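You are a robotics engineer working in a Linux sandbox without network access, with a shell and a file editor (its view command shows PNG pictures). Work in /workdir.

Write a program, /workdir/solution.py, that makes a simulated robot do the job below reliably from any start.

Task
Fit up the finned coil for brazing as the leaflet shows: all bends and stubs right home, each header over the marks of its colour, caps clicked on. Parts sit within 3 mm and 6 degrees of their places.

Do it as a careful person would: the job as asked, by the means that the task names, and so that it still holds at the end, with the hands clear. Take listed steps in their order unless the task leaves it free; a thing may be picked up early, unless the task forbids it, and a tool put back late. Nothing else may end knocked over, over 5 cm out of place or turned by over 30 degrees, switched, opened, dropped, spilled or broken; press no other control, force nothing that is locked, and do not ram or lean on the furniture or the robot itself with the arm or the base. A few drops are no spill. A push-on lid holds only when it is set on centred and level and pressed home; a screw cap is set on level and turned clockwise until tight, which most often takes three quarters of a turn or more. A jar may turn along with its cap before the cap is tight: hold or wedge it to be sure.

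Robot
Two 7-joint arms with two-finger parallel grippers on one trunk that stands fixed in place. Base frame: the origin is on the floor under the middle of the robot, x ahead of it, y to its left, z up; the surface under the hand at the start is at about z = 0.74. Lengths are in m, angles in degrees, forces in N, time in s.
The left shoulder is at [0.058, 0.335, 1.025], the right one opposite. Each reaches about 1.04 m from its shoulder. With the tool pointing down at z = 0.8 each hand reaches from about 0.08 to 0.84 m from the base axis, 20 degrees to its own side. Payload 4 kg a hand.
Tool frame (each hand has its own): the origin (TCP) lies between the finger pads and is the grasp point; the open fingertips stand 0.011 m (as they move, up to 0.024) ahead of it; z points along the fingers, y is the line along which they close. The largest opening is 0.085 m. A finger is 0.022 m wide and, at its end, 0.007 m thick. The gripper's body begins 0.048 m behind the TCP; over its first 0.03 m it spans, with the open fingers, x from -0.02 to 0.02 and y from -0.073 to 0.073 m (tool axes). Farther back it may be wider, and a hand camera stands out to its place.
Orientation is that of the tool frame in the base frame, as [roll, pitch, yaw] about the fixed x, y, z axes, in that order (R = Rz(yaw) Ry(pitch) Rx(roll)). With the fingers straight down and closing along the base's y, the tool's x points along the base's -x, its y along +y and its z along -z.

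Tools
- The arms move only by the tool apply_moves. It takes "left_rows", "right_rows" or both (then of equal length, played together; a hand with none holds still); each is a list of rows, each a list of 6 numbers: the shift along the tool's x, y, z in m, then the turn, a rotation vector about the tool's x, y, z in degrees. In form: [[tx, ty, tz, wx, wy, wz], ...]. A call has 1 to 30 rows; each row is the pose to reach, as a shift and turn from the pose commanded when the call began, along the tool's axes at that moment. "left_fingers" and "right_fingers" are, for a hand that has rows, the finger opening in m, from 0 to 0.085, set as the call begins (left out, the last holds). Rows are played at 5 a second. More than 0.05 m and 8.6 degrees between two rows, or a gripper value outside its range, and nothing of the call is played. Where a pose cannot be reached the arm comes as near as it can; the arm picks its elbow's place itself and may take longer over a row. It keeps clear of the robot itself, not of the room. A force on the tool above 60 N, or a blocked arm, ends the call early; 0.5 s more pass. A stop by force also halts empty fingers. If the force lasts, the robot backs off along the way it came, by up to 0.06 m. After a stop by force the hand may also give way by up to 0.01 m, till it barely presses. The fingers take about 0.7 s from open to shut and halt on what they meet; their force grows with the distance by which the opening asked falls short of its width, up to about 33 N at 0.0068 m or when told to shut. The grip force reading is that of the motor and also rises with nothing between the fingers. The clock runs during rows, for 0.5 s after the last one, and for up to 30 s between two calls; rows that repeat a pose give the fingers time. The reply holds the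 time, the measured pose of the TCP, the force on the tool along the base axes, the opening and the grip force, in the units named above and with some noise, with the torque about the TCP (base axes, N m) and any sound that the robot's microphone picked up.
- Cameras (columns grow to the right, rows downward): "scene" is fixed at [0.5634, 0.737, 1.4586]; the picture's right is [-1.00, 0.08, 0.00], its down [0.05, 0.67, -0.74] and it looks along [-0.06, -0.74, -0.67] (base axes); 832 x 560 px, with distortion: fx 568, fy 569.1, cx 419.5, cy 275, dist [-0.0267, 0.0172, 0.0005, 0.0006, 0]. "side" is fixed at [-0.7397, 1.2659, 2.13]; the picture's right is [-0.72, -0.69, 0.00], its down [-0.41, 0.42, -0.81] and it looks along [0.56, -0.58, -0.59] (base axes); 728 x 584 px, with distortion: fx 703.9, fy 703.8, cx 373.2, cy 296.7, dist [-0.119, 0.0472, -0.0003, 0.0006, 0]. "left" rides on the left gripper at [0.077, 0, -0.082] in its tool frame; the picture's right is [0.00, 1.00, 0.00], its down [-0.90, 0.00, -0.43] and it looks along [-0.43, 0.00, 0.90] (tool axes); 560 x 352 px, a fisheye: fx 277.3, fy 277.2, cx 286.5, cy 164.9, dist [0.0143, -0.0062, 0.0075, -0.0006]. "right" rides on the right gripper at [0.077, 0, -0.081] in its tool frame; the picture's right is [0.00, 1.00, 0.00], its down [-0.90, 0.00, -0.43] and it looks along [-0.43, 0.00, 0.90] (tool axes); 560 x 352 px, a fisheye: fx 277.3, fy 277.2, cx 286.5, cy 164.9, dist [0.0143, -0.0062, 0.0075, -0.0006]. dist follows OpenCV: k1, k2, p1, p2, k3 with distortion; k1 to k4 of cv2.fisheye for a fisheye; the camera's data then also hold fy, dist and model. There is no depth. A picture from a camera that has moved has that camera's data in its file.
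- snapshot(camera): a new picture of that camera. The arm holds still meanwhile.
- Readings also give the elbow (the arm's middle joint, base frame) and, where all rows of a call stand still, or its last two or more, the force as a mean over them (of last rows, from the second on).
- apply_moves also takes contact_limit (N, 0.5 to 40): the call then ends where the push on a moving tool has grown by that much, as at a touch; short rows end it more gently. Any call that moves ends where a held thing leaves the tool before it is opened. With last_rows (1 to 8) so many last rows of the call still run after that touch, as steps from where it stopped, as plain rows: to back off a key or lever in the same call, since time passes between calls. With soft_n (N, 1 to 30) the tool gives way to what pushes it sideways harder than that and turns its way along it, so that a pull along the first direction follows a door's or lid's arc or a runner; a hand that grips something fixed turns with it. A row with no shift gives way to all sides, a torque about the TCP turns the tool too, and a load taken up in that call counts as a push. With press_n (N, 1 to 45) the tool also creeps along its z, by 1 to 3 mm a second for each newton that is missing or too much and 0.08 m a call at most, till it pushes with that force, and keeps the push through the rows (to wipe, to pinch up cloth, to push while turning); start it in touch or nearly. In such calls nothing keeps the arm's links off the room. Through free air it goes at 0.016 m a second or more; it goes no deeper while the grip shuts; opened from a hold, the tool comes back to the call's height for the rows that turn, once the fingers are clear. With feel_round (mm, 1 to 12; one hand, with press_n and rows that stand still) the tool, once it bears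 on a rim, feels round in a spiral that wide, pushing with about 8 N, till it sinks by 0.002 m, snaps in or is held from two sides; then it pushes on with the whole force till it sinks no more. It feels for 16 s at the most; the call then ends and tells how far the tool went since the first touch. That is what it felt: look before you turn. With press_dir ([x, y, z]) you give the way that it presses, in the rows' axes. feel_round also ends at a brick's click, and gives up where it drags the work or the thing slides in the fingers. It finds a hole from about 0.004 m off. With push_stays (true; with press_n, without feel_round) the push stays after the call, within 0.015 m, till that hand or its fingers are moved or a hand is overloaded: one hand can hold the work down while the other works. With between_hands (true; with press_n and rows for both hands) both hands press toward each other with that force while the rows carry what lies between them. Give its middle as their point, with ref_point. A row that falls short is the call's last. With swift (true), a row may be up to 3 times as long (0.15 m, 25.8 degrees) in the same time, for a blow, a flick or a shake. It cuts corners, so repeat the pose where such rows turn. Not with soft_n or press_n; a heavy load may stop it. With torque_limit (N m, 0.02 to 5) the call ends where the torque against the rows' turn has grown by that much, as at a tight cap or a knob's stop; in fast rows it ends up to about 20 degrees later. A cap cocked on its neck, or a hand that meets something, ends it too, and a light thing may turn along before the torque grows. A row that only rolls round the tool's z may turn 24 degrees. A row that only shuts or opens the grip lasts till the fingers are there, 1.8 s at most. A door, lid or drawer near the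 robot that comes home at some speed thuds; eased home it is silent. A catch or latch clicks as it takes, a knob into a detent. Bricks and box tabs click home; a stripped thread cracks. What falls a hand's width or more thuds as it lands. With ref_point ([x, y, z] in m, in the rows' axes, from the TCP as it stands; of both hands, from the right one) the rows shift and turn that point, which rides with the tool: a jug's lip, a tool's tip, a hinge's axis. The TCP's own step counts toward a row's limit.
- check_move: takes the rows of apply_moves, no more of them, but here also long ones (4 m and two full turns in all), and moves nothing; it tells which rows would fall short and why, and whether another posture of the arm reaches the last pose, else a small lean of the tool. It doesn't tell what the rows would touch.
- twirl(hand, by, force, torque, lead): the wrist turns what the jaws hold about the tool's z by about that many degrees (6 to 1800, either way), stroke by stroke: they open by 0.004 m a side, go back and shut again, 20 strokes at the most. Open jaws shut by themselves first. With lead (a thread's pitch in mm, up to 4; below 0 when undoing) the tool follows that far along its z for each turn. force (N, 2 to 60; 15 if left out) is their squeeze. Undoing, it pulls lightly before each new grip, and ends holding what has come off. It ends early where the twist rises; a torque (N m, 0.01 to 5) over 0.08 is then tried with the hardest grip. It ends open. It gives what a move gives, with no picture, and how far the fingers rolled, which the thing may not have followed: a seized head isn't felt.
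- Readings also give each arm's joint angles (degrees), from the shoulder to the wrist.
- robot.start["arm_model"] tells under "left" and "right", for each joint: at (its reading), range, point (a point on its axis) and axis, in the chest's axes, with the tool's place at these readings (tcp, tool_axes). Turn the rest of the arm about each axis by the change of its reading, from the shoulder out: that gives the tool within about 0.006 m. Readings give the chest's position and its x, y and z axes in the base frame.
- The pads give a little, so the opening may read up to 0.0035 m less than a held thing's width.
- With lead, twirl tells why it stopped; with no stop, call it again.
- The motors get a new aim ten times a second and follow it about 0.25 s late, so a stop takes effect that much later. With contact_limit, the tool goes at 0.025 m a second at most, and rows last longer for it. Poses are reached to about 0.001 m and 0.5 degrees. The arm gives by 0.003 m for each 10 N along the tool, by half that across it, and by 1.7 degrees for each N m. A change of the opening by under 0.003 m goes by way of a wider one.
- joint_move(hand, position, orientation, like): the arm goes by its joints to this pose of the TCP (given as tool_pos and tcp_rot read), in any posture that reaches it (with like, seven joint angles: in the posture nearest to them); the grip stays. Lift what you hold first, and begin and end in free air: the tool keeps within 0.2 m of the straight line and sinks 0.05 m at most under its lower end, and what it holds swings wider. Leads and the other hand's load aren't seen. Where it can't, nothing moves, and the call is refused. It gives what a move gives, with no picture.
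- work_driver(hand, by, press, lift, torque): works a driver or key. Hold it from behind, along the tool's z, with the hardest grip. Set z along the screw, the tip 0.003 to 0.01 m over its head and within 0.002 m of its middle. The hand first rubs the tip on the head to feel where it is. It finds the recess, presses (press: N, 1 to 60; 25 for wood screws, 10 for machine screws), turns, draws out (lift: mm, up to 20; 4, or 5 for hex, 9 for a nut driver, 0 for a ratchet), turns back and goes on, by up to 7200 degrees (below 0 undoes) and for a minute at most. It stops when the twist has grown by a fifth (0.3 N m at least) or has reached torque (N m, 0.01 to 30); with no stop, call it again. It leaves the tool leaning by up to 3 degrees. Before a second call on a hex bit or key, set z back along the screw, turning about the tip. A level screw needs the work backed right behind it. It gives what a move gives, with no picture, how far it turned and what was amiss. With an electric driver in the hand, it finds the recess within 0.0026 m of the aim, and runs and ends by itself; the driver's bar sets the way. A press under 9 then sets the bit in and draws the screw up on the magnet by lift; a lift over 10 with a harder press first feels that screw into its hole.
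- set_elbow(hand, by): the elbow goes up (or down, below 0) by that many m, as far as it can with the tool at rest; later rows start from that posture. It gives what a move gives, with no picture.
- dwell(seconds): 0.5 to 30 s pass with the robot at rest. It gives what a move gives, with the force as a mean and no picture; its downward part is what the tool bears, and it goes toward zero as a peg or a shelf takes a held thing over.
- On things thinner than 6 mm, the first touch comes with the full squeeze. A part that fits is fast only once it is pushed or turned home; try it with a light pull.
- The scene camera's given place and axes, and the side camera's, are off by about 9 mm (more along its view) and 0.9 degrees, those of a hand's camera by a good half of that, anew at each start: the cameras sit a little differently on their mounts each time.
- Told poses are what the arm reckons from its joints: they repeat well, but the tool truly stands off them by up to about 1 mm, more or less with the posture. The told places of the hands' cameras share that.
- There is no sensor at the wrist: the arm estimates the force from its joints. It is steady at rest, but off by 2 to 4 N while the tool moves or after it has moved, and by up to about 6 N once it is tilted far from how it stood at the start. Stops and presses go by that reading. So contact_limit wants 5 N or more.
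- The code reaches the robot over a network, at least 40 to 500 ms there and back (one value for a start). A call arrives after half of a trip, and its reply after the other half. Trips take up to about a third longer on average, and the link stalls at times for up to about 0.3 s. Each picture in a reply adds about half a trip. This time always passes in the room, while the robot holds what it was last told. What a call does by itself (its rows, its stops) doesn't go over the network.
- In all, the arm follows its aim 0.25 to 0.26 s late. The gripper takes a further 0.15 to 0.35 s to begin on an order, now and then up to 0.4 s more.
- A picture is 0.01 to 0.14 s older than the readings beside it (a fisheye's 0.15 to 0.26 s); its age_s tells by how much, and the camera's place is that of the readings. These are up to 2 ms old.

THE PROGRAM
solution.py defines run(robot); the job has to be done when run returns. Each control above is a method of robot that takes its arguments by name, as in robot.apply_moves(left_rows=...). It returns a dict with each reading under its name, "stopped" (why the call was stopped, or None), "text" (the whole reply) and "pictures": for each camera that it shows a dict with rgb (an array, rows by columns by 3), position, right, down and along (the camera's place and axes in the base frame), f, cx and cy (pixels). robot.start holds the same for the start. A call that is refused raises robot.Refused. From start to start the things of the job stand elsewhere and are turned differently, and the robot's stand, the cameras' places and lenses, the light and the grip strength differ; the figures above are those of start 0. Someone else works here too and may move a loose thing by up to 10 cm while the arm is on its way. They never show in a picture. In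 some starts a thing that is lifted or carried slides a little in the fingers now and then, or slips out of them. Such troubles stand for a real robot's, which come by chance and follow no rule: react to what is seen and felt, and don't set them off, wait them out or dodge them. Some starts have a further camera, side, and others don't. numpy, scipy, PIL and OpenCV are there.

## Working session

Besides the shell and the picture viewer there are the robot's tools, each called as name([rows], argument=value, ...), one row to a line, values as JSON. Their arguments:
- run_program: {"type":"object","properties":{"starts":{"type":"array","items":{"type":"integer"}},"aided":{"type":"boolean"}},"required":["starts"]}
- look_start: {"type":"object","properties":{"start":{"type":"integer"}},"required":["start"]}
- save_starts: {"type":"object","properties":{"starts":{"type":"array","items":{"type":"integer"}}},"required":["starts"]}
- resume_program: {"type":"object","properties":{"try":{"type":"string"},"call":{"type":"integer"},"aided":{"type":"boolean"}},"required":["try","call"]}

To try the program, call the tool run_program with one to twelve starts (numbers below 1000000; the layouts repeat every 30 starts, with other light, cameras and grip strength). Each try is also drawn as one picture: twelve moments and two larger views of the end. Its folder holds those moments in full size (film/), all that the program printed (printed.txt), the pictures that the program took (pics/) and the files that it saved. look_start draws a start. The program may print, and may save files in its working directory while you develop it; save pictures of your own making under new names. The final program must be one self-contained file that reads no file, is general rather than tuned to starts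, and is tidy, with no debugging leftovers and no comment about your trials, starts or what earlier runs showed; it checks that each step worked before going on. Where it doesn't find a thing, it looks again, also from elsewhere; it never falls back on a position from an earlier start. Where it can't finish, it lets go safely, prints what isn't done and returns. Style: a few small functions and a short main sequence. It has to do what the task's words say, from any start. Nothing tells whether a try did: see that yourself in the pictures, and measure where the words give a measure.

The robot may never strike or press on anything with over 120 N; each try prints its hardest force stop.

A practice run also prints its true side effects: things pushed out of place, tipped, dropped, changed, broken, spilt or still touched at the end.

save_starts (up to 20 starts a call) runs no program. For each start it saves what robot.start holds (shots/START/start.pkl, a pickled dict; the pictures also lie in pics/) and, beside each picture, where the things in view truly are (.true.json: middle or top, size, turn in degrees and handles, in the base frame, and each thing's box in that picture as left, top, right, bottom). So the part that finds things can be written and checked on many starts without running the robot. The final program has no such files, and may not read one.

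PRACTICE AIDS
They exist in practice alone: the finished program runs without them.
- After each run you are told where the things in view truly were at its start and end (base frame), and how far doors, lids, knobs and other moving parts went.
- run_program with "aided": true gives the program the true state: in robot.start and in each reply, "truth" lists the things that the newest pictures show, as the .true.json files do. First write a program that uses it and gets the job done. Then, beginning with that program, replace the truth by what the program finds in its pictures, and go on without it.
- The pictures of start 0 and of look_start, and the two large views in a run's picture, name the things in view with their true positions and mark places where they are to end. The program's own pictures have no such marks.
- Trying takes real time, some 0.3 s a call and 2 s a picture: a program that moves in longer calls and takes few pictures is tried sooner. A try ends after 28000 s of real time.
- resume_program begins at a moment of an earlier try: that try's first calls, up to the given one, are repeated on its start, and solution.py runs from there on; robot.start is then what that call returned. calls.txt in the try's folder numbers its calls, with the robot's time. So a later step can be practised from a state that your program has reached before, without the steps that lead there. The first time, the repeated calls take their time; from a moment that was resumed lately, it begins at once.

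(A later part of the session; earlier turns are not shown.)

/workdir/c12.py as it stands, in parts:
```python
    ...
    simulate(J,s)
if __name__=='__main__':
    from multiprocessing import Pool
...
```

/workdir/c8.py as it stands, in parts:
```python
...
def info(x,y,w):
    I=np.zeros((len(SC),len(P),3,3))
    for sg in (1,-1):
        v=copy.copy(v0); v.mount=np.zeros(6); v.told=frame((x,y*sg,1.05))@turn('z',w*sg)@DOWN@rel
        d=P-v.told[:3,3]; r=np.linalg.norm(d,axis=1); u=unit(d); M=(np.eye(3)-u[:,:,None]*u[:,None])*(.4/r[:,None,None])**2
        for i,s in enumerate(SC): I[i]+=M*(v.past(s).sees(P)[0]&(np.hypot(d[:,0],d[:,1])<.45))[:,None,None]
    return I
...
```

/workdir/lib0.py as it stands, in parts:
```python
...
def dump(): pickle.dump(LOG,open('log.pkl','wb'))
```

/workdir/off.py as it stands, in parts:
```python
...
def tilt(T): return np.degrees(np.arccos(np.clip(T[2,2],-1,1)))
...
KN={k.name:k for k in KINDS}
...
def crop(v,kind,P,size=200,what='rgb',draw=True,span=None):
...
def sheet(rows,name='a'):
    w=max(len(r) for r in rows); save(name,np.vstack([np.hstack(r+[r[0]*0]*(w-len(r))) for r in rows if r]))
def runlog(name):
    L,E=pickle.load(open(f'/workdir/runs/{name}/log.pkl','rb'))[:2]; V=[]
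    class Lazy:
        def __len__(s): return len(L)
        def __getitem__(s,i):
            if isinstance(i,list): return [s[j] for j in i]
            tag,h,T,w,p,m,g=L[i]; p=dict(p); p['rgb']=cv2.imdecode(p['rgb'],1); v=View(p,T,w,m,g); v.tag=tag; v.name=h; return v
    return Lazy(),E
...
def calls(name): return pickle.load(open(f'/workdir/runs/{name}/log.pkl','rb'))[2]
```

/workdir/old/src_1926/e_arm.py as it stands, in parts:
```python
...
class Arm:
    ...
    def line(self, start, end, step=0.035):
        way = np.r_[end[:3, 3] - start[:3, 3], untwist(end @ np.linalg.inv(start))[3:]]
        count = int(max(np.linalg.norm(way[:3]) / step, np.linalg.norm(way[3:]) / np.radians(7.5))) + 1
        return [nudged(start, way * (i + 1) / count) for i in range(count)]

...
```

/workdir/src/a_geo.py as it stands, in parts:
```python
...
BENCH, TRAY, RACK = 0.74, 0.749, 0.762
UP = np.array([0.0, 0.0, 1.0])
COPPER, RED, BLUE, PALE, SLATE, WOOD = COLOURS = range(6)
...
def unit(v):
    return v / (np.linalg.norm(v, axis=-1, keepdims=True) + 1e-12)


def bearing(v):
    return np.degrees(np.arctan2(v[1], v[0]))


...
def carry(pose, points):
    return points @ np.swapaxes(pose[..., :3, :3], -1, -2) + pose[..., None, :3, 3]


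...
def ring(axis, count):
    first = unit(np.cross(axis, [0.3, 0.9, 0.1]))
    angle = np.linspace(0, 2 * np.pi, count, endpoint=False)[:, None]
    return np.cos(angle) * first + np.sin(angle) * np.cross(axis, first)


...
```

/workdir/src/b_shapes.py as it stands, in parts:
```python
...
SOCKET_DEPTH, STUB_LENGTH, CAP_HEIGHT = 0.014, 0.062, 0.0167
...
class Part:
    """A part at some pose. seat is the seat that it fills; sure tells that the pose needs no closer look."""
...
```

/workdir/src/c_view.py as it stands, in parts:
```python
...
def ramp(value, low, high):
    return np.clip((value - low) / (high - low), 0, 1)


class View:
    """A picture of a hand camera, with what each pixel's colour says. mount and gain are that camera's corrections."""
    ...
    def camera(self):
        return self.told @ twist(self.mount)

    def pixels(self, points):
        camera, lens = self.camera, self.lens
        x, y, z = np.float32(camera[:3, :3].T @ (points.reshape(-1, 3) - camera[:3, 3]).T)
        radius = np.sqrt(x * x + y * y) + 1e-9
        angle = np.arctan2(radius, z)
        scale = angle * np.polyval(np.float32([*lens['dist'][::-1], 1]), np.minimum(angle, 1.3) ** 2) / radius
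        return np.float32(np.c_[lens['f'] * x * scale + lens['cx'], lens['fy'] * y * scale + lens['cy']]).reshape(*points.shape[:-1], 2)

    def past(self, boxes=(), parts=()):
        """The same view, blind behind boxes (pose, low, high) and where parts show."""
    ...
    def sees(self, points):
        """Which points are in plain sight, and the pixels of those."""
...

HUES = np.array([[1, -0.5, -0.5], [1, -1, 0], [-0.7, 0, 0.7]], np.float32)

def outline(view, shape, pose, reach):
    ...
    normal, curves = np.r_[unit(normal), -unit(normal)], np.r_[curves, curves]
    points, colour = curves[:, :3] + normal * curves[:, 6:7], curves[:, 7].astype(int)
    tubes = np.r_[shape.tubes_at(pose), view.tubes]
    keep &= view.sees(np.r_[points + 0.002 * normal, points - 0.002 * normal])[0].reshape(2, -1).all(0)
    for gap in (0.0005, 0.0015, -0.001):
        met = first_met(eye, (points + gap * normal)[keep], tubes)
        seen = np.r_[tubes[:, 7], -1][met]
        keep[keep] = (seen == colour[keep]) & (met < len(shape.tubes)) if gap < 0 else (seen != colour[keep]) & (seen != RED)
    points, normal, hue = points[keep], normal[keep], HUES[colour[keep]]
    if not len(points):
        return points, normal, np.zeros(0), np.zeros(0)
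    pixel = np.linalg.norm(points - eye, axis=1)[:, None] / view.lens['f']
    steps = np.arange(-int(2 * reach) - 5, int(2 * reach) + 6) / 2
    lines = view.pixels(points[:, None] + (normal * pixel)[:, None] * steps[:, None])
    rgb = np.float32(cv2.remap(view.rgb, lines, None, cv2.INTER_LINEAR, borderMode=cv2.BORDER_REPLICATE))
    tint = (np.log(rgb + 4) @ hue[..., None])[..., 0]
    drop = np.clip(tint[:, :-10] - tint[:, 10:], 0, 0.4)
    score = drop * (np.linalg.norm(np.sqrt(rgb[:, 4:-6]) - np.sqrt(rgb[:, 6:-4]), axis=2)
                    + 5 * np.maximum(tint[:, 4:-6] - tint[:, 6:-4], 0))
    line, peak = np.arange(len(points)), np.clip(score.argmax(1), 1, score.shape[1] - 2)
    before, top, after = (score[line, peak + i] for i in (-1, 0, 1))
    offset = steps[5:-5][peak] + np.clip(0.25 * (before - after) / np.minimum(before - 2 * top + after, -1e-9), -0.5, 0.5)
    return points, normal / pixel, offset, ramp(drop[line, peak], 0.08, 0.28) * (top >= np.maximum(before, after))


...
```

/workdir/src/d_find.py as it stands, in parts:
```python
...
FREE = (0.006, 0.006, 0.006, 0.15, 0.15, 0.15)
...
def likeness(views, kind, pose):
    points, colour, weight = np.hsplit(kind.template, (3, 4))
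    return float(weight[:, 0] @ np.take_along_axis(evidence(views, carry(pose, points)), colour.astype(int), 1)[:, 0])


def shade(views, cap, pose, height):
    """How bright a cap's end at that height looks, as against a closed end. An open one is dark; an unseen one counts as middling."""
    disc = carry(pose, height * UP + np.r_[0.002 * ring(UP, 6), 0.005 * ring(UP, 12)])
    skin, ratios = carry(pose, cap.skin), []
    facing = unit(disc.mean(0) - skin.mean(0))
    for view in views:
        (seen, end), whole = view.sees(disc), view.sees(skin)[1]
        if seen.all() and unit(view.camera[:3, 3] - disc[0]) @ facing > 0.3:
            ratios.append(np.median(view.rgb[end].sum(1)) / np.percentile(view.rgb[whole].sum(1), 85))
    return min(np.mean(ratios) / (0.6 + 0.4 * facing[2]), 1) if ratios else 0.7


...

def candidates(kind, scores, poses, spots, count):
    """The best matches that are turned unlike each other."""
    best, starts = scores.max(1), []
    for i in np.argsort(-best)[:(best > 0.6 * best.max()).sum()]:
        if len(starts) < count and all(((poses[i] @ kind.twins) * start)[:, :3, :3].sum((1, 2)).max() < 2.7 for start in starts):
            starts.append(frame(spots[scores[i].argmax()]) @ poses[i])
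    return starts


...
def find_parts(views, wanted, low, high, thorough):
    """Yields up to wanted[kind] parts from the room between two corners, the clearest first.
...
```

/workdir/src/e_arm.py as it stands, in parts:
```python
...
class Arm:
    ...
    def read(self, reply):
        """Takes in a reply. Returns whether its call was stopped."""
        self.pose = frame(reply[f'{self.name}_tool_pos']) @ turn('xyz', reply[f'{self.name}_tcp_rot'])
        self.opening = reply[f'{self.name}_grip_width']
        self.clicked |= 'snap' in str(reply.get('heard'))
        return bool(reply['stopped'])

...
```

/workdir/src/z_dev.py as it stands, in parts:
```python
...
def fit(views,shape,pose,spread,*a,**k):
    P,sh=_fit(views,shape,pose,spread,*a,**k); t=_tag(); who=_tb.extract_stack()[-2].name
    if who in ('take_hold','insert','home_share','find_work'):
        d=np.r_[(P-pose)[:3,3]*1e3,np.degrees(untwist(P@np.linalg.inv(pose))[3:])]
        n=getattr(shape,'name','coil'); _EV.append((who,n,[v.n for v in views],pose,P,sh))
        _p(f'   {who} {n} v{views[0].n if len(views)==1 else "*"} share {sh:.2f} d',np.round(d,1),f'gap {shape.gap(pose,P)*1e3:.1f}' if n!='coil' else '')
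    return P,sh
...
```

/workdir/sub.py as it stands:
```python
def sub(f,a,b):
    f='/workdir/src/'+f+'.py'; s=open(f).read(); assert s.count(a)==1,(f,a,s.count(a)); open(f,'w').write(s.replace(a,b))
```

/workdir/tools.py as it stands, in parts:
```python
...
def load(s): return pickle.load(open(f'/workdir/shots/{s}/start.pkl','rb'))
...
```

View /workdir/runs/019_start19/film.png

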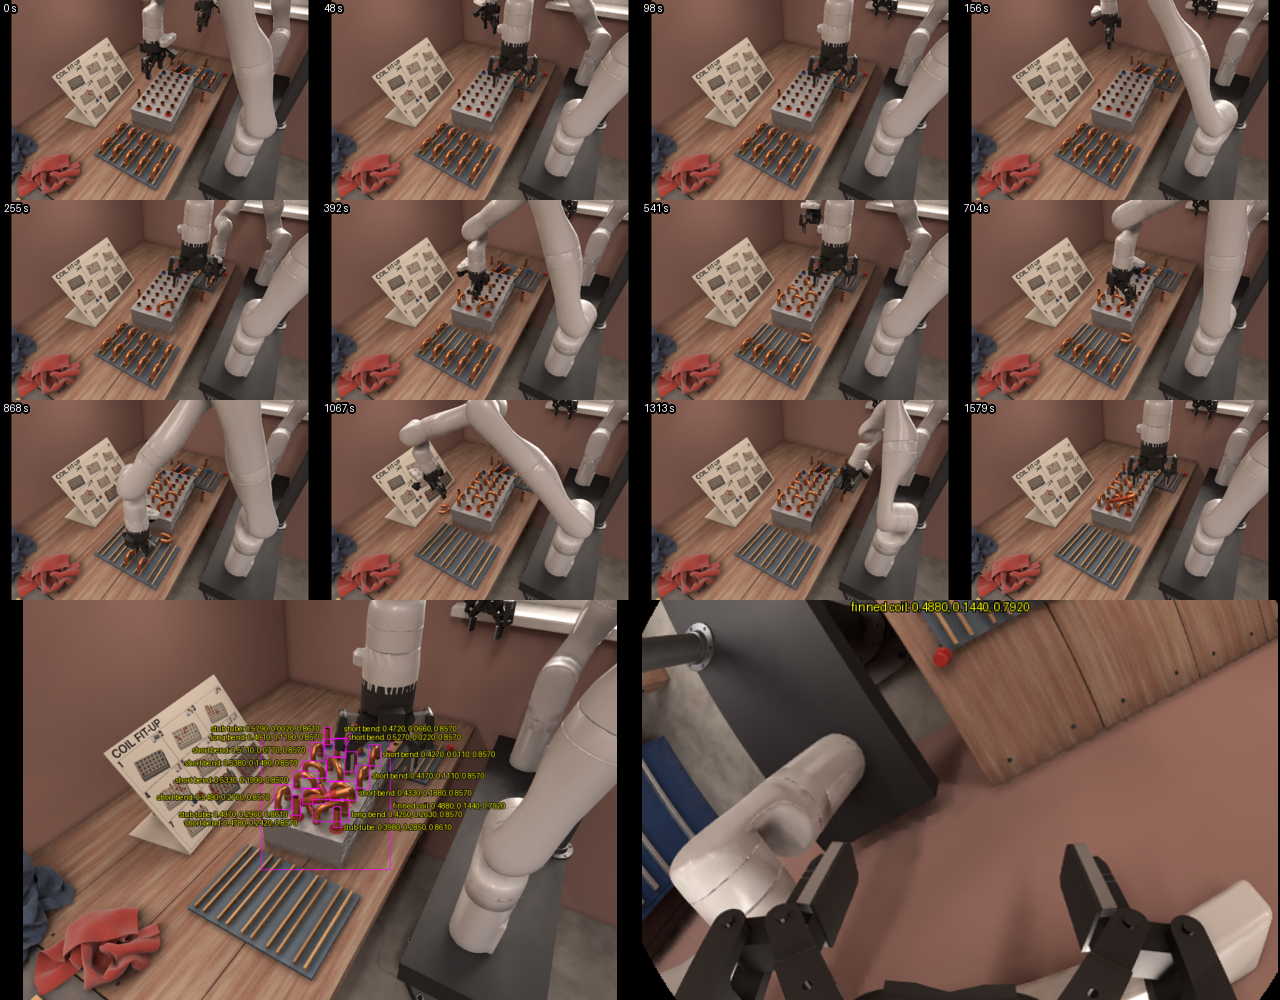

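```bash
cd /workdir; cat > c36.py <<'E'
from off import *
# show views of a run big: run:view...
ims=[]
for a in sys.argv[1:]:
    n,*ii=a.split(':'); V,E=runlog(n)
    for i in ii:
        v=V[int(i)]; im=cv2.resize(v.lens['rgb'],None,fx=1.15,fy=1.15); cv2.putText(im,f'{n[4:]} v{i} {v.tag}',(4,16),0,.5,(255,255,0),1); ims.append(im)
sheet([ims[i:i+2] for i in range(0,len(ims),2)])
E
python c36.py 019_start19:108:109; python - <<'E'
from off import *
C=calls('019_start19')
for c in C[-45:]: print(round(c[0],1),c[1],c[2][:3,3].round(4),round(bearing(c[2][:3,0])),c[5],c[6],c[7],c[9])
E
tail -5 runs/019_start19/calls.txt | cut -c1-300
```

```text
1482.0 right [ 0.353 -0.335  1.105] 66 0.0852 take_hold hop ([-1.0, 2.1, -0.8], '')
1483.4 right [ 0.28 -0.36  1.1 ] 60 0.0852 take_hold hop ([-0.9, 0.6, -0.8], '')
1484.2 right [ 0.28 -0.36  1.1 ] 60 0.0852 take_hold play ([-1.0, 0.4, -1.6], '')
1485.7 left [0.279 0.36  1.1  ] -60 0.0387 take_hold play ([-1.1, -3.2, 0.2], '')
1487.2 left [0.366 0.322 1.099] -66 0.0387 take_hold hop ([-1.5, -2.0, 0.0], '')
1488.7 left [0.444 0.259 1.081] -73 0.0387 take_hold hop ([-0.1, -3.0, 0.6], '')
1490.2 left [0.505 0.174 1.045] -79 0.0387 take_hold hop ([0.3, -2.1, 1.5], '')
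1492.2 left [0.541 0.073 0.993] -86 0.0387 take_hold hop ([-1.2, -2.8, -1.1], '')
1493.6 left [ 0.547 -0.035  0.932] -93 0.0387 take_hold hop ([0.3, -2.1, 2.5], '')
1495.2 left [ 0.519 -0.141  0.914] -99 0.0387 take_hold hop ([-0.6, -1.0, 1.7], '')
1497.0 left [ 0.52  -0.141  0.845] -99 0.0387 take_hold play ([0.0, -3.1, -1.4], '')
1498.2 left [ 0.519 -0.141  0.827] -99 0.0387 take_hold play ([0.0, -2.3, 0.0], '')
1499.1 left [ 0.518 -0.14   0.825] -99 0.0387 take_hold play ([-0.6, -3.9, -0.1], '')
1499.9 left [ 0.519 -0.141  0.826] -99 0.0387 take_hold play ([-0.2, -2.4, 1.6], '')
1500.7 left [ 0.518 -0.14   0.827] -99 0.0387 take_hold play ([-0.3, -1.3, 1.6], '')
1502.9 left [ 0.519 -0.14   0.791] -99 0.0387 take_hold play ([-1.4, -0.8, 1.9], '')
1504.4 left [ 0.519 -0.14   0.791] -99 0.0216 take_hold play ([-1.3, -0.5, 2.0], '')
1506.2 left [ 0.519 -0.14   0.807] -99 0.0216 present play ([-1.0, -3.1, -0.8], '')
1507.8 left [ 0.518 -0.14   0.956] -99 0.0216 present play ([-0.3, -2.4, -1.3], '')
1509.5 left [ 0.552 -0.025  0.965] -73 0.0216 present hop ([0.4, -2.9, -2.0], '')
1511.1 left [0.549 0.093 0.965] -46 0.0216 present hop ([-1.6, -3.6, 0.7], '')
1512.8 left [0.512 0.202 0.964] -20 0.0216 present hop ([0.3, -1.2, -0.9], '')
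1514.6 left [0.446 0.289 0.975] 7 0.0216 present hop ([-0.7, -2.0, -1.7], '')
1515.4 left [0.446 0.289 0.975] 7 0.0216 present play ([-0.5, -1.5, -1.6], '')
1517.0 left [0.447 0.29  0.961] 7 0.0216 insert play ([-1.2, -2.6, 0.2], '')
1517.9 left [0.447 0.29  0.961] 6 0.0216 insert play ([-0.4, -2.5, 0.7], '')
1518.7 left [0.446 0.288 0.96 ] 7 0.0216 insert play ([-0.2, -2.0, -0.8], '')
1519.5 left [0.447 0.29  0.96 ] 7 0.0216 insert play ([0.8, -1.4, 0.3], '')
1522.5 left [0.447 0.289 0.935] 7 0.0216 insert play ([-0.9, -1.1, 0.6], 'stopped in row 12 (left hand): the force on the tool changed by as much as was asked; the ')
1523.7 left [0.446 0.289 0.96 ] 7 0.0216 insert play ([-1.1, -2.4, -0.5], '')
1524.6 left [0.448 0.281 0.961] 7 0.0216 insert play ([-0.2, -1.5, 0.4], '')
1525.4 left [0.447 0.281 0.96 ] 7 0.0216 insert play ([-1.2, -2.5, 0.4], '')
1526.2 left [0.447 0.281 0.961] 7 0.0216 insert play ([-0.7, -1.8, -0.1], '')
1529.2 left [0.448 0.282 0.935] 7 0.0216 insert play ([-2.4, -2.7, 1.5], 'stopped in row 12 (left hand): the force on the tool changed by as much as was asked; the ')
1530.4 left [0.447 0.282 0.96 ] 7 0.0216 insert play ([0.2, -2.8, -2.1], '')
1531.2 left [0.447 0.289 0.961] 7 0.0216 insert play ([-0.5, -2.7, 0.0], '')
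1532.0 left [0.446 0.29  0.96 ] 6 0.0216 insert play ([0.2, -1.3, -0.3], '')
1535.1 left [0.447 0.289 0.935] 6 0.0216 insert play ([-0.6, -2.1, 0.4], 'stopped in row 12 (left hand): the force on the tool changed by as much as was asked; the ')
1552.1 left [0.441 0.283 0.935] 6 0.0216 insert play ([-1.0, -2.5, 6.9], '')
1568.9 left [0.437 0.28  0.934] 6 0.0216 insert play ([0.3, -2.7, 9.0], '')
1571.9 left [0.435 0.279 0.961] 6 0.0852  play ([-1.7, -0.8, -1.0], '')
1574.1 left [0.397 0.314 1.   ] -16 0.0852  hop ([0.8, -3.2, 1.2], '')
1576.3 left [0.344 0.342 1.056] -38 0.0852  hop ([1.1, -3.1, -0.2], '')
1578.5 left [0.279 0.36  1.1  ] -60 0.0852  hop ([-2.4, -3.8, 0.0], '')
1579.3 left [0.281 0.36  1.1  ] -60 0.0852  play ([-1.1, -2.8, -0.8], '')
1052 1571.9 s apply_moves
1053 1574.1 s joint_move
1054 1576.3 s joint_move
1055 1578.5 s joint_move
1056 1579.3 s apply_moves
```

View /workdir/tmp/a.png

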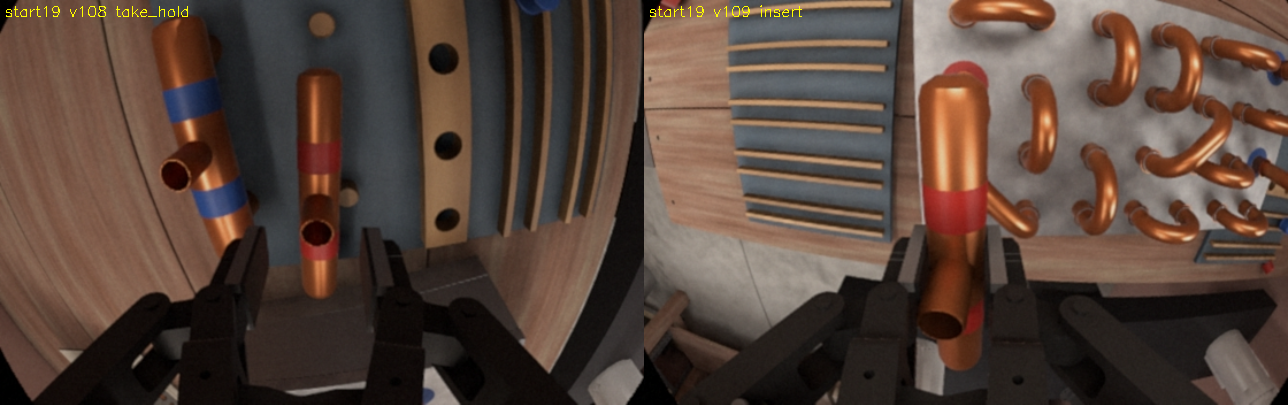

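```bash
cd /workdir; cat > c26.py <<'E'
from off import *
# crops round the result of inspect events: run:firstview[:firstview...]
rows=[]
for a in sys.argv[1:]:
    name,*ii=a.split(':'); V,E=runlog(name)
    for i in ii:
        e=[e for e in E if e[0]=='inspect' and e[2] and e[2][0]==int(i)][0]; k=KN[e[1]]
        r=[crop(v,k,e[4],size=200,span=(4 if 'cap' in k.name else 1.3)) for v in V[e[2]+[e[2][-1]+1]]]; cv2.putText(r[0],f'{name[4:]} v{i} t{tilt(e[4]):.0f}',(2,12),0,.45,(255,255,0),1); rows.append(r)
sheet(rows)
E
python c26.py 019_start25:89:95:131:137:173:249
```

```text
(no output)
```

View /workdir/tmp/a.png

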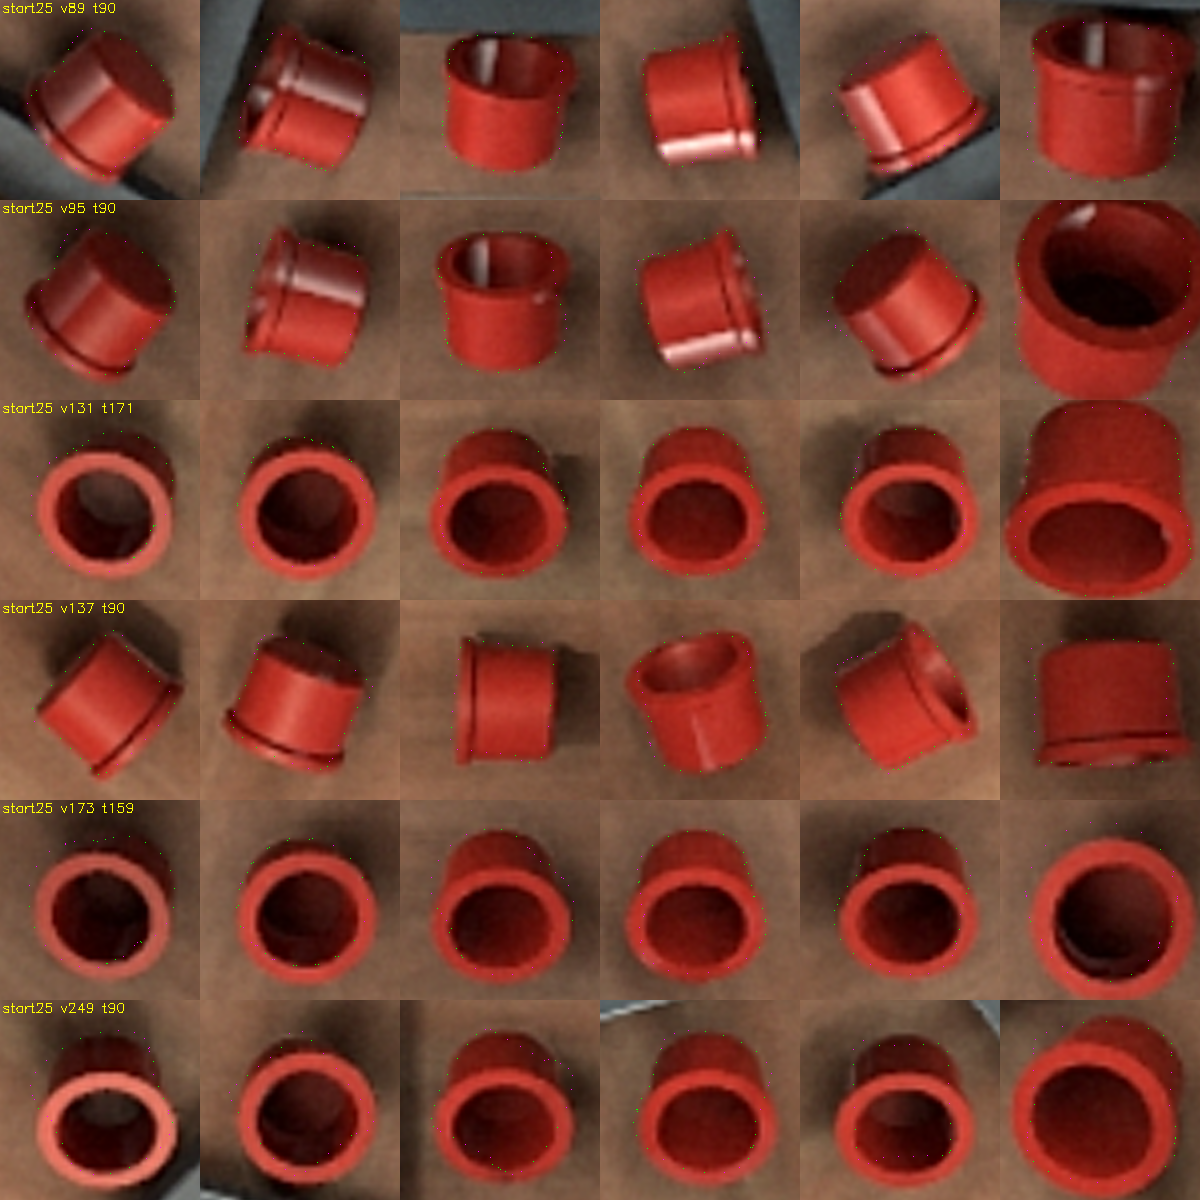

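```bash
cd /workdir; cat > c37.py <<'E'
from off import *
# cache of cap inspections: (name, first view, kind, pose, views)
D=[]
for f in sorted(glob.glob('runs/0*/log.pkl')):
    name=f.split('/')[1]
    if int(name[:3])<15: continue
    L,E=pickle.load(open(f,'rb'))[:2]; last=None; groups=[]
    for e in E:
        if e[0]=='survey': boxes=e[3]
        if e[0]=='inspect' and 'cap' in e[1] and e[2]: D.append((name,e[2][0],e[1],e[4],boxes,[L[i] for i in e[2]]))
pickle.dump(D,open('tmp/caps.pkl','wb')); print(len(D))
E
python c37.py; cat > c38.py <<'E'
from off import *
def capviews(d):
    out=[]
    for tag,h,T,w,p,m,g in d[5]:
        p=dict(p); p['rgb']=cv2.imdecode(p['rgb'],1); out.append(View(p,T,w,m,g).past(d[4]))
    return out
D=pickle.load(open('tmp/caps.pkl','rb'))
if __name__=='__main__':
    rows=[]
    for i,d in enumerate(D):
        if tilt(d[3])<5 and not (d[0]=='018_start15'): continue
        k=KN[d[2]]; r=[]
        for v in capviews(d):
            im=crop(v,k,d[3],size=100,span=2.2,draw=False); c=v.pixels(carry(d[3],k.skin)); c=(c.max(0)+c.min(0))/2
            q=(v.pixels(carry(d[3],np.array([[0,0,-.004],[0,0,-.012]])))-c)*2.2+50; cv2.line(im,*[tuple(x.astype(int).tolist()) for x in q],(0,255,0),1); r.append(im)
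        r+=[r[0]*0]*(5-len(r)); cv2.putText(r[0],f'{i} t{tilt(d[3]):.0f}',(2,12),0,.45,(255,255,0),1); rows.append(r)
    sheet([sum(rows[i:i+3],[]) for i in range(0,len(rows),3)])
E
python c38.py
```

```text
68
```

View /workdir/tmp/a.png

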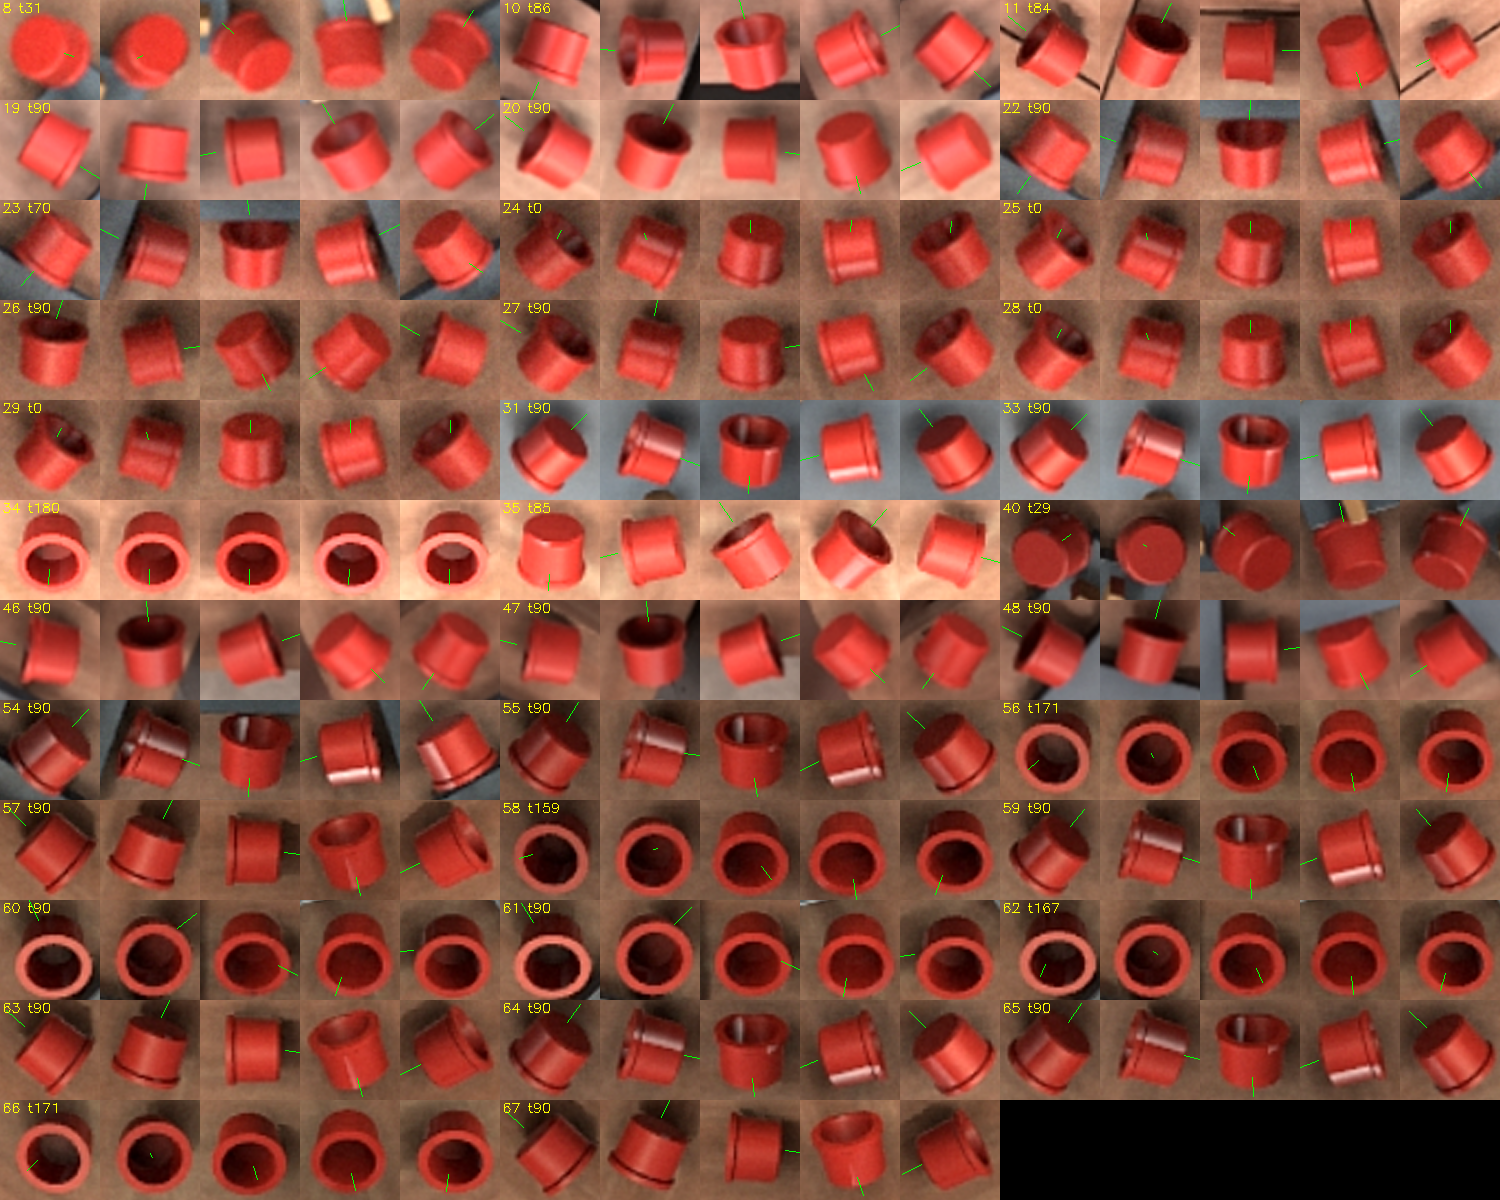

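```bash
cd /workdir; python - <<'E'
from sub import sub
sub('c_view',"HUES = np.array([[1, -0.5, -0.5], [1, -1, 0], [-0.7, 0, 0.7]], np.float32)",
"# For copper, red and blue: the mix of log colours that shows the tint, and how high it goes in plain light.\nHUES, FULL_TINTS = np.float32([[1, -0.5, -0.5], [1, -1, 0], [-0.7, 0, 0.7]]), np.float32([1.2, 0.8, 0.55])")
sub('c_view',"    points, normal, hue = points[keep], normal[keep], HUES[colour[keep]]\n","    points, normal, colour = points[keep], normal[keep], colour[keep]\n")
sub('c_view',"""    tint = (np.log(rgb + 4) @ hue[..., None])[..., 0]
    drop = np.clip(tint[:, :-10] - tint[:, 10:], 0, 0.4)
""","""    tint = (np.log(rgb + 4) @ HUES[colour, :, None])[..., 0]
    drop = np.clip(np.minimum(tint[:, :-10], FULL_TINTS[colour, None]) - tint[:, 10:], 0, 0.4)
""")
s=open('src/d_find.py').read()
a=s.index('def shade('); b=s.index('def candidates')
s=s[:a]+'''def evenness(views, pose, height, facing):
    """How evenly lit a cap's end at that height looks, from 0 as for an open one to 1 as for a closed one; a half if unseen."""
    disc, spreads = carry(pose, height * UP + np.vstack([radius * ring(UP, 16) for radius in (0.003, 0.006, 0.009)])), []
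    for view in views:
        seen, pixels = view.sees(disc)
        if seen.all() and facing * unit(view.camera[:3, 3] - disc[0]) @ pose[:3, 2] > 0.35:
            spreads.append(np.ptp(np.percentile(np.log(view.rgb[pixels].sum(1) + 12), (15, 85))))
    return ramp(np.mean(spreads), 0.4, 0.1) if spreads else 0.5


def merit(views, kind, pose, share):
    ends = 0 if kind.colour == COPPER else evenness(views, pose, CAP_HEIGHT, 1) - evenness(views, pose, 0, -1)
    return share + likeness(views, kind, pose) + 0.3 * ends


'''+s[b:]
open('src/d_find.py','w').write(s)
E
cat > c39.py <<'E'
from off import *
import off,c38
from multiprocessing import Pool
REV={31,33,54,55,57,59,63,64,65,67}; UPS={34,56,58,60,61,62,66}
def label(i,d):
    if i in UPS: return -UP
    if i in (24,25,27,28,29): return np.array([np.cos(np.radians(-7.5)),np.sin(np.radians(-7.5)),0])
    return d[3][:3,2]*(-1 if i in REV else 1)
def spreads(views,pose,height,facing):
    disc=carry(pose,height*UP+np.vstack([r*ring(UP,16) for r in (.003,.006,.009)])); o=[]
    for v in views:
        seen,px=v.sees(disc)
        if seen.all() and facing*unit(v.camera[:3,3]-disc[0])@pose[:3,2]>.35: o.append(np.ptp(np.percentile(np.log(v.rgb[px].sum(1)+12),(15,85))))
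    return np.round(o,2)
def one(i):
    d=c38.D[i]; k=KN[d[2]]; z=label(i,d); info=[]
    def fr(views,kind,starts,enough):
        fits=[fit(views,kind,s,FREE) for s in starts]; M=[merit(views,kind,*f) for f in fits]
        good=[(m,f) for m,f in zip(M,fits) if f[0][:3,2]@z>.85]; bad=[m for m,f in zip(M,fits) if f[0][:3,2]@z<.7]
        P,sh=_fr(views,kind,starts,enough)
        g=max(good,key=lambda x:x[0]) if good else (0,(P,0))
        info.append(f'err {np.degrees(np.arccos(np.clip(P[:3,2]@z,-1,1))):3.0f} t{tilt(P):3.0f} share {sh:.2f} margin {g[0]-max(bad+[0]):.2f} closed {spreads(views,g[1][0],CAP_HEIGHT,1)} open {spreads(views,g[1][0],0,-1)}'); return P,sh
    off.fit_resting=fr; h=Part(k,d[3]).heart
    list(find_parts(c38.capviews(d),collections.Counter([k]),np.maximum(h-.05,(-1,-1,BENCH)),h+.04,True))
    return f'{i:2d} {d[0][4:]} {k.name[:4]} '+info[0]
_fr=fit_resting
if __name__=='__main__':
    for o in Pool(2).imap(one,range(len(c38.D))): print(o)
E
OMP_NUM_THREADS=1 OPENBLAS_NUM_THREADS=1 timeout 570 python c39.py
```

```text
 0 start0 red  err   0 t  0 share 0.78 margin 0.15 closed [0.08 0.07 0.27] open []
 1 start0 blue err   0 t  0 share 0.78 margin 0.31 closed [0.08 0.05 0.17 0.11 0.06] open []
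 2 start10 red  err   0 t  0 share 0.91 margin 0.34 closed [0.04 0.08 0.03 0.03] open []
 3 start10 blue err   0 t  0 share 0.91 margin 0.39 closed [0.09 0.13 0.08 0.04 0.04] open []
 4 start3 red  err   0 t  0 share 0.93 margin 0.21 closed [0.06 0.04] open []
 5 start3 blue err   0 t  0 share 0.79 margin 0.17 closed [0.07 0.04 0.04 0.11] open []
 6 start8 red  err   0 t  0 share 0.92 margin 0.20 closed [0.09 0.09] open []
 7 start8 blue err   0 t  0 share 0.93 margin 0.24 closed [0.06 0.1 ] open []
 8 start1 red  err   5 t 36 share 0.88 margin 0.35 closed [0.06 0.05 0.05 0.05] open []
 9 start1 blue err   0 t  0 share 0.85 margin 0.35 closed [0.12 0.04 0.05 0.08 0.08] open []
10 start14 red  err   4 t 90 share 0.87 margin 0.24 closed [] open [0.47]
11 start14 red  err   7 t 90 share 0.83 margin 0.34 closed [0.09] open [1.01 1.08]
12 start14 blue err   0 t  0 share 0.78 margin 0.19 closed [0.08 0.03 0.1  0.03 0.06] open []
13 start17 red  err   0 t  0 share 0.77 margin 0.26 closed [0.14 0.03 0.03 0.04 0.06] open []
14 start17 red  err   0 t  0 share 0.93 margin 0.40 closed [0.03 0.03 0.05 0.03 0.04] open []
15 start21 red  err   0 t  0 share 0.89 margin 0.33 closed [0.03 0.07 0.04 0.09 0.03] open []
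16 start21 blue err   0 t  0 share 0.88 margin 0.33 closed [0.08 0.08 0.04 0.04 0.04] open []
17 start29 red  err   0 t  0 share 0.77 margin 0.24 closed [0.04 0.11 0.05 0.13 0.03] open []
18 start29 blue err   0 t  0 share 0.77 margin 0.30 closed [0.05 0.05 0.04 0.07 0.05] open []
19 start9 red  err   0 t 90 share 0.74 margin 0.22 closed [] open [0.36]
20 start9 red  err   5 t 90 share 0.77 margin 0.30 closed [0.17] open [0.73]
21 start9 blue err   0 t  0 share 0.67 margin 0.15 closed [0.05 0.1  0.07 0.16 0.03] open []
22 start15 red  err   2 t 90 share 0.73 margin 0.30 closed [0.17] open [0.48]
23 start15 red  err  20 t 90 share 0.75 margin 0.37 closed [0.11] open [0.39]
24 start15 red  err   1 t 90 share 0.81 margin 0.28 closed [0.28] open [0.35 0.52]
25 start15 red  err   1 t 90 share 0.81 margin 0.25 closed [0.26] open [0.37 0.47]
26 start15 red  err   8 t 90 share 0.78 margin 0.31 closed [0.21 0.27] open [0.65]
27 start15 red  err   8 t 90 share 0.84 margin 0.43 closed [0.19] open [0.24 0.6 ]
28 start15 red  err   8 t 90 share 0.82 margin 0.26 closed [0.27] open [0.5  0.28]
29 start15 red  err   8 t 90 share 0.81 margin 0.27 closed [0.28] open [0.26 0.56]
30 start16 red  err   0 t  0 share 0.85 margin 0.37 closed [0.05 0.03 0.09 0.13 0.05] open []
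31 start16 red  err   1 t 90 share 0.87 margin 0.50 closed [0.08] open [0.65]
32 start16 red  err  90 t 90 share 0.90 margin -0.69 closed [0.22 0.43 0.33 0.47 0.37] open []
33 start16 red  err   1 t 90 share 0.89 margin 0.46 closed [0.22 0.17] open [0.73]
34 start16 red  err   0 t180 share 0.78 margin 0.24 closed [] open [1.28 1.22 1.22 1.02 1.03]
35 start16 red  err   5 t 90 share 0.92 margin 0.45 closed [0.12] open [0.4]
36 start16 blue err   0 t  0 share 0.87 margin 0.32 closed [0.03 0.08 0.06 0.03 0.06] open []
37 start16 blue err   0 t  0 share 0.91 margin 0.45 closed [0.08 0.1  0.1  0.04 0.06] open []
38 start2 red  err   0 t  0 share 0.85 margin 0.29 closed [0.13 0.03 0.08 0.03 0.08] open []
39 start2 blue err   0 t  0 share 0.78 margin 0.22 closed [0.11 0.1  0.09 0.04 0.12] open []
40 start6 red  err   5 t 34 share 0.93 margin 0.43 closed [0.04 0.06 0.04 0.07] open []
41 start6 blue err   0 t  0 share 0.86 margin 0.36 closed [0.04 0.09 0.05 0.04 0.11] open []
42 start7 red  err   0 t  0 share 0.96 margin 0.47 closed [0.05 0.08 0.07 0.06 0.05] open []
43 start7 blue err   0 t  0 share 0.86 margin 0.35 closed [0.05 0.09 0.16 0.07 0.06] open []
44 start20 red  err   0 t  0 share 0.90 margin 0.39 closed [0.07 0.04 0.12 0.1  0.06] open []
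45 start20 blue err   0 t  0 share 0.81 margin 0.27 closed [0.09 0.21 0.04 0.07 0.05] open []
46 start22 red  err   1 t 90 share 0.92 margin 0.42 closed [0.31 0.22] open [0.63]
47 start22 red  err   1 t 90 share 0.88 margin 0.40 closed [0.24 0.17] open [0.7]
48 start22 red  err 180 t 90 share 0.72 margin -0.03 closed [] open [1.64 1.79]
49 start22 blue err   0 t  0 share 0.86 margin 0.31 closed [0.08 0.09 0.05 0.03 0.06] open []
50 start23 red  err   0 t  0 share 0.96 margin 0.32 closed [0.08 0.06 0.05 0.05 0.07] open []
51 start23 blue err   0 t  0 share 0.87 margin 0.30 closed [0.06 0.03 0.08 0.07 0.04] open []
52 start24 red  err   0 t  0 share 0.87 margin 0.33 closed [0.07 0.07 0.1  0.11 0.05] open []
53 start24 blue err   0 t  0 share 0.84 margin 0.34 closed [0.06 0.06 0.09 0.08 0.04] open []
54 start25 red  err   2 t 90 share 0.64 margin 0.15 closed [] open [0.47]
55 start25 red  err   6 t 90 share 0.75 margin 0.37 closed [0.14 0.14] open [0.53]
56 start25 red  err   0 t180 share 0.70 margin 0.15 closed [] open [1.05 1.46 0.6  1.6  1.23]
57 start25 red  err   3 t 90 share 0.85 margin 0.35 closed [] open [0.43]
58 start25 red  err   0 t180 share 0.72 margin 0.23 closed [] open [1.15 0.76 1.33 1.21 1.2 ]
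59 start25 red  err   2 t 90 share 0.74 margin 0.30 closed [0.19 0.14] open [0.56]
60 start25 red  err   0 t180 share 0.76 margin 0.28 closed [] open [1.   0.75 1.28 1.26 1.78]
61 start25 red  err   0 t180 share 0.66 margin 0.15 closed [] open [0.88 1.09 1.65 1.34 1.9 ]
62 start25 red  err   0 t180 share 0.76 margin 0.25 closed [] open [1.46 1.19 0.85 1.88 1.29]
63 start25 red  err   4 t 90 share 0.81 margin 0.27 closed [] open [0.33]
64 start25 red  err   4 t 90 share 0.78 margin 0.33 closed [0.14 0.22] open [0.44]
65 start25 red  err   5 t 90 share 0.77 margin 0.35 closed [0.19 0.21] open [0.5]
66 start25 red  err   0 t180 share 0.67 margin 0.14 closed [] open [1.15 1.34 0.77 1.7  1.36]
67 start25 red  err   2 t 90 share 0.76 margin 0.32 closed [] open [0.39]
```

```bash
cd /workdir; cat > c40.py <<'E'
from c39 import *
rows=[]
for i in map(int,sys.argv[1:]):
    d=c38.D[i]; k=KN[d[2]]
    def fr(views,kind,starts,enough):
        fits=sorted([fit(views,kind,s,FREE) for s in starts],key=lambda f:-merit(views,kind,*f)); shown=[]
        for P,sh in fits:
            if all(P[:3,2]@Q[:3,2]<.8 for Q in shown) and len(shown)<3:
                shown.append(P); print(i,f't{tilt(P):.0f} b{bearing(P[:,2]):.0f} share {sh:.2f} merit {merit(views,kind,P,sh):.2f}',spreads(views,P,CAP_HEIGHT,1),spreads(views,P,0,-1),[round(unit(v.camera[:3,3]-P[:3,3])@P[:3,2],2) for v in views]); rows.append([crop(v,kind,P,size=200,span=4) for v in views])
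        return fits[0]
    off.fit_resting=fr; h=Part(k,d[3]).heart
    list(find_parts(c38.capviews(d),collections.Counter([k]),np.maximum(h-.05,(-1,-1,BENCH)),h+.04,True))
sheet(rows)
E
python c40.py 48 66; grep -A12 "inspect red cap" runs/019_start22/dev.txt | grep -v home_share | cut -c1-200
```

```text
48 t88 b-85 share 0.72 merit 1.58 [] [0.34] [np.float64(0.12), np.float64(-0.47), np.float64(0.39), np.float64(-0.32), np.float64(0.34)]
48 t101 b96 share 0.62 merit 1.55 [] [1.64 1.79] [np.float64(-0.19), np.float64(0.39), np.float64(-0.47), np.float64(0.26), np.float64(-0.39)]
48 t96 b178 share 0.63 merit 1.52 [0.28] [0.58] [np.float64(-0.61), np.float64(-0.18), np.float64(-0.21), np.float64(0.44), np.float64(0.41)]
66 t172 b52 share 0.64 merit 1.39 [] [1.15 1.34 0.77 1.7  1.36] [np.float64(-0.77), np.float64(-0.95), np.float64(-0.74), np.float64(-0.93), np.float64(-0.82)]
66 t90 b-138 share 0.40 merit 1.24 [] [0.68 0.66] [np.float64(-0.39), np.float64(0.07), np.float64(-0.45), np.float64(0.4), np.float64(0.15)]
66 t116 b-17 share 0.43 merit 1.23 [] [1.09 0.96] [np.float64(0.14), np.float64(-0.15), np.float64(-0.33), np.float64(-0.73), np.float64(-0.82)]
   inspect red cap v59-63 lean 8 90 gap 4.0
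seat 18 red cap right cost 35.9 direct False from [ 0.3203 -0.4099  0.7498] lean 90 tool lean 15/0 home z 0.7727 real 650
   take_hold red cap v64 share 0.88 d [ 0.3  0.3 -0.   0.   0.   0. ] gap 0.5
      987.3 take_hold [ 0.3247 -0.3991  0.7777] F [-1.4, -1.9, 1.2] w 0.0384 in row 8 (right hand): the force on the tool changed by as much as  
      988.7 take_hold/grip [ 0.3279 -0.398   0.7842] F [3.0, 2.8, 17.7] w 0.0  
TROUBLE the fingers missed the red cap [ 0.31759584 -0.4033618   0.74977052] after v 64
      990.3 let_go/release/grip [ 0.3276 -0.3985  0.784 ] F [-0.9, -1.3, 0.8] w 0.016  
   find_work coil v* share 0.72 d [ 1.  -2.6  0.   0.  -0.  -1.1] 
--
   inspect red cap v94-98 lean 8 90 gap 5.5
seat 18 red cap right cost 37.4 direct False from [ 0.3133 -0.4134  0.7498] lean 90 tool lean 15/15 home z 0.7719 real 814
   take_hold red cap v99 share 0.82 d [-0.1  0.1  0.   0.   0.  -0.2] gap 0.2
      1272.9 take_hold/grip [ 0.3152 -0.404   0.7709] F [0.1, -2.4, -0.1] w 0.0221  
   lower set_down 5.6 off [ 0.1 -0.2]
      1288.2 set_down/release/grip [ 0.6073 -0.4943  0.7786] F [0.9, 0.3, -0.5] w 0.0377  
   inspect red cap v100-104 lean 90 90 gap 8.1
seat 18 red cap right cost 21.4 direct True from [ 0.6179 -0.503   0.7508] lean 90 tool lean 45/45 home z 0.9488 real 855
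   take_hold red cap v105 share 0.65 d [-0.8 -0.6  0.   0.   0.   0.1] gap 1.0
      1361.8 take_hold/grip [ 0.6172 -0.4828  0.7663] F [0.7, -1.1, 1.9] w 0.0211  
   insert coil v106 share 0.75 d [-0.3  0.6  0.   0.  -0.   0.2] 
   lower insert 3.5 off [0.7 0.5]
      1383.2 insert/push_home [0.4939 0.0826 0.95  ] F [0.4, -4.4, 3.3] w 0.0211 in row 11 (right hand): the force on the tool changed by as much as snap
      1384.6 release/grip [0.4934 0.083  0.9491] F [-0.3, -4.0, -0.3] w 0.0371  
   inspect blue cap v107-111 lean 0 0 gap 0.8
seat 19 blue cap right cost 11.1 direct True from [ 0.4321 -0.4404  0.7599] lean 0 tool lean 0/0 home z 0.9575 real 912
   take_hold blue cap v112 share 0.73 d [ 0.2 -0.3  0.   0.  -0.  -0. ] gap 0.3
      1441.6 take_hold/grip [ 0.4329 -0.4399  0.786 ] F [-0.8, -0.8, 1.9] w 0.0211  
   insert coil v113 share 0.74 d [ 0.1  0.3  0.  -0.  -0.  -0. ] 
```

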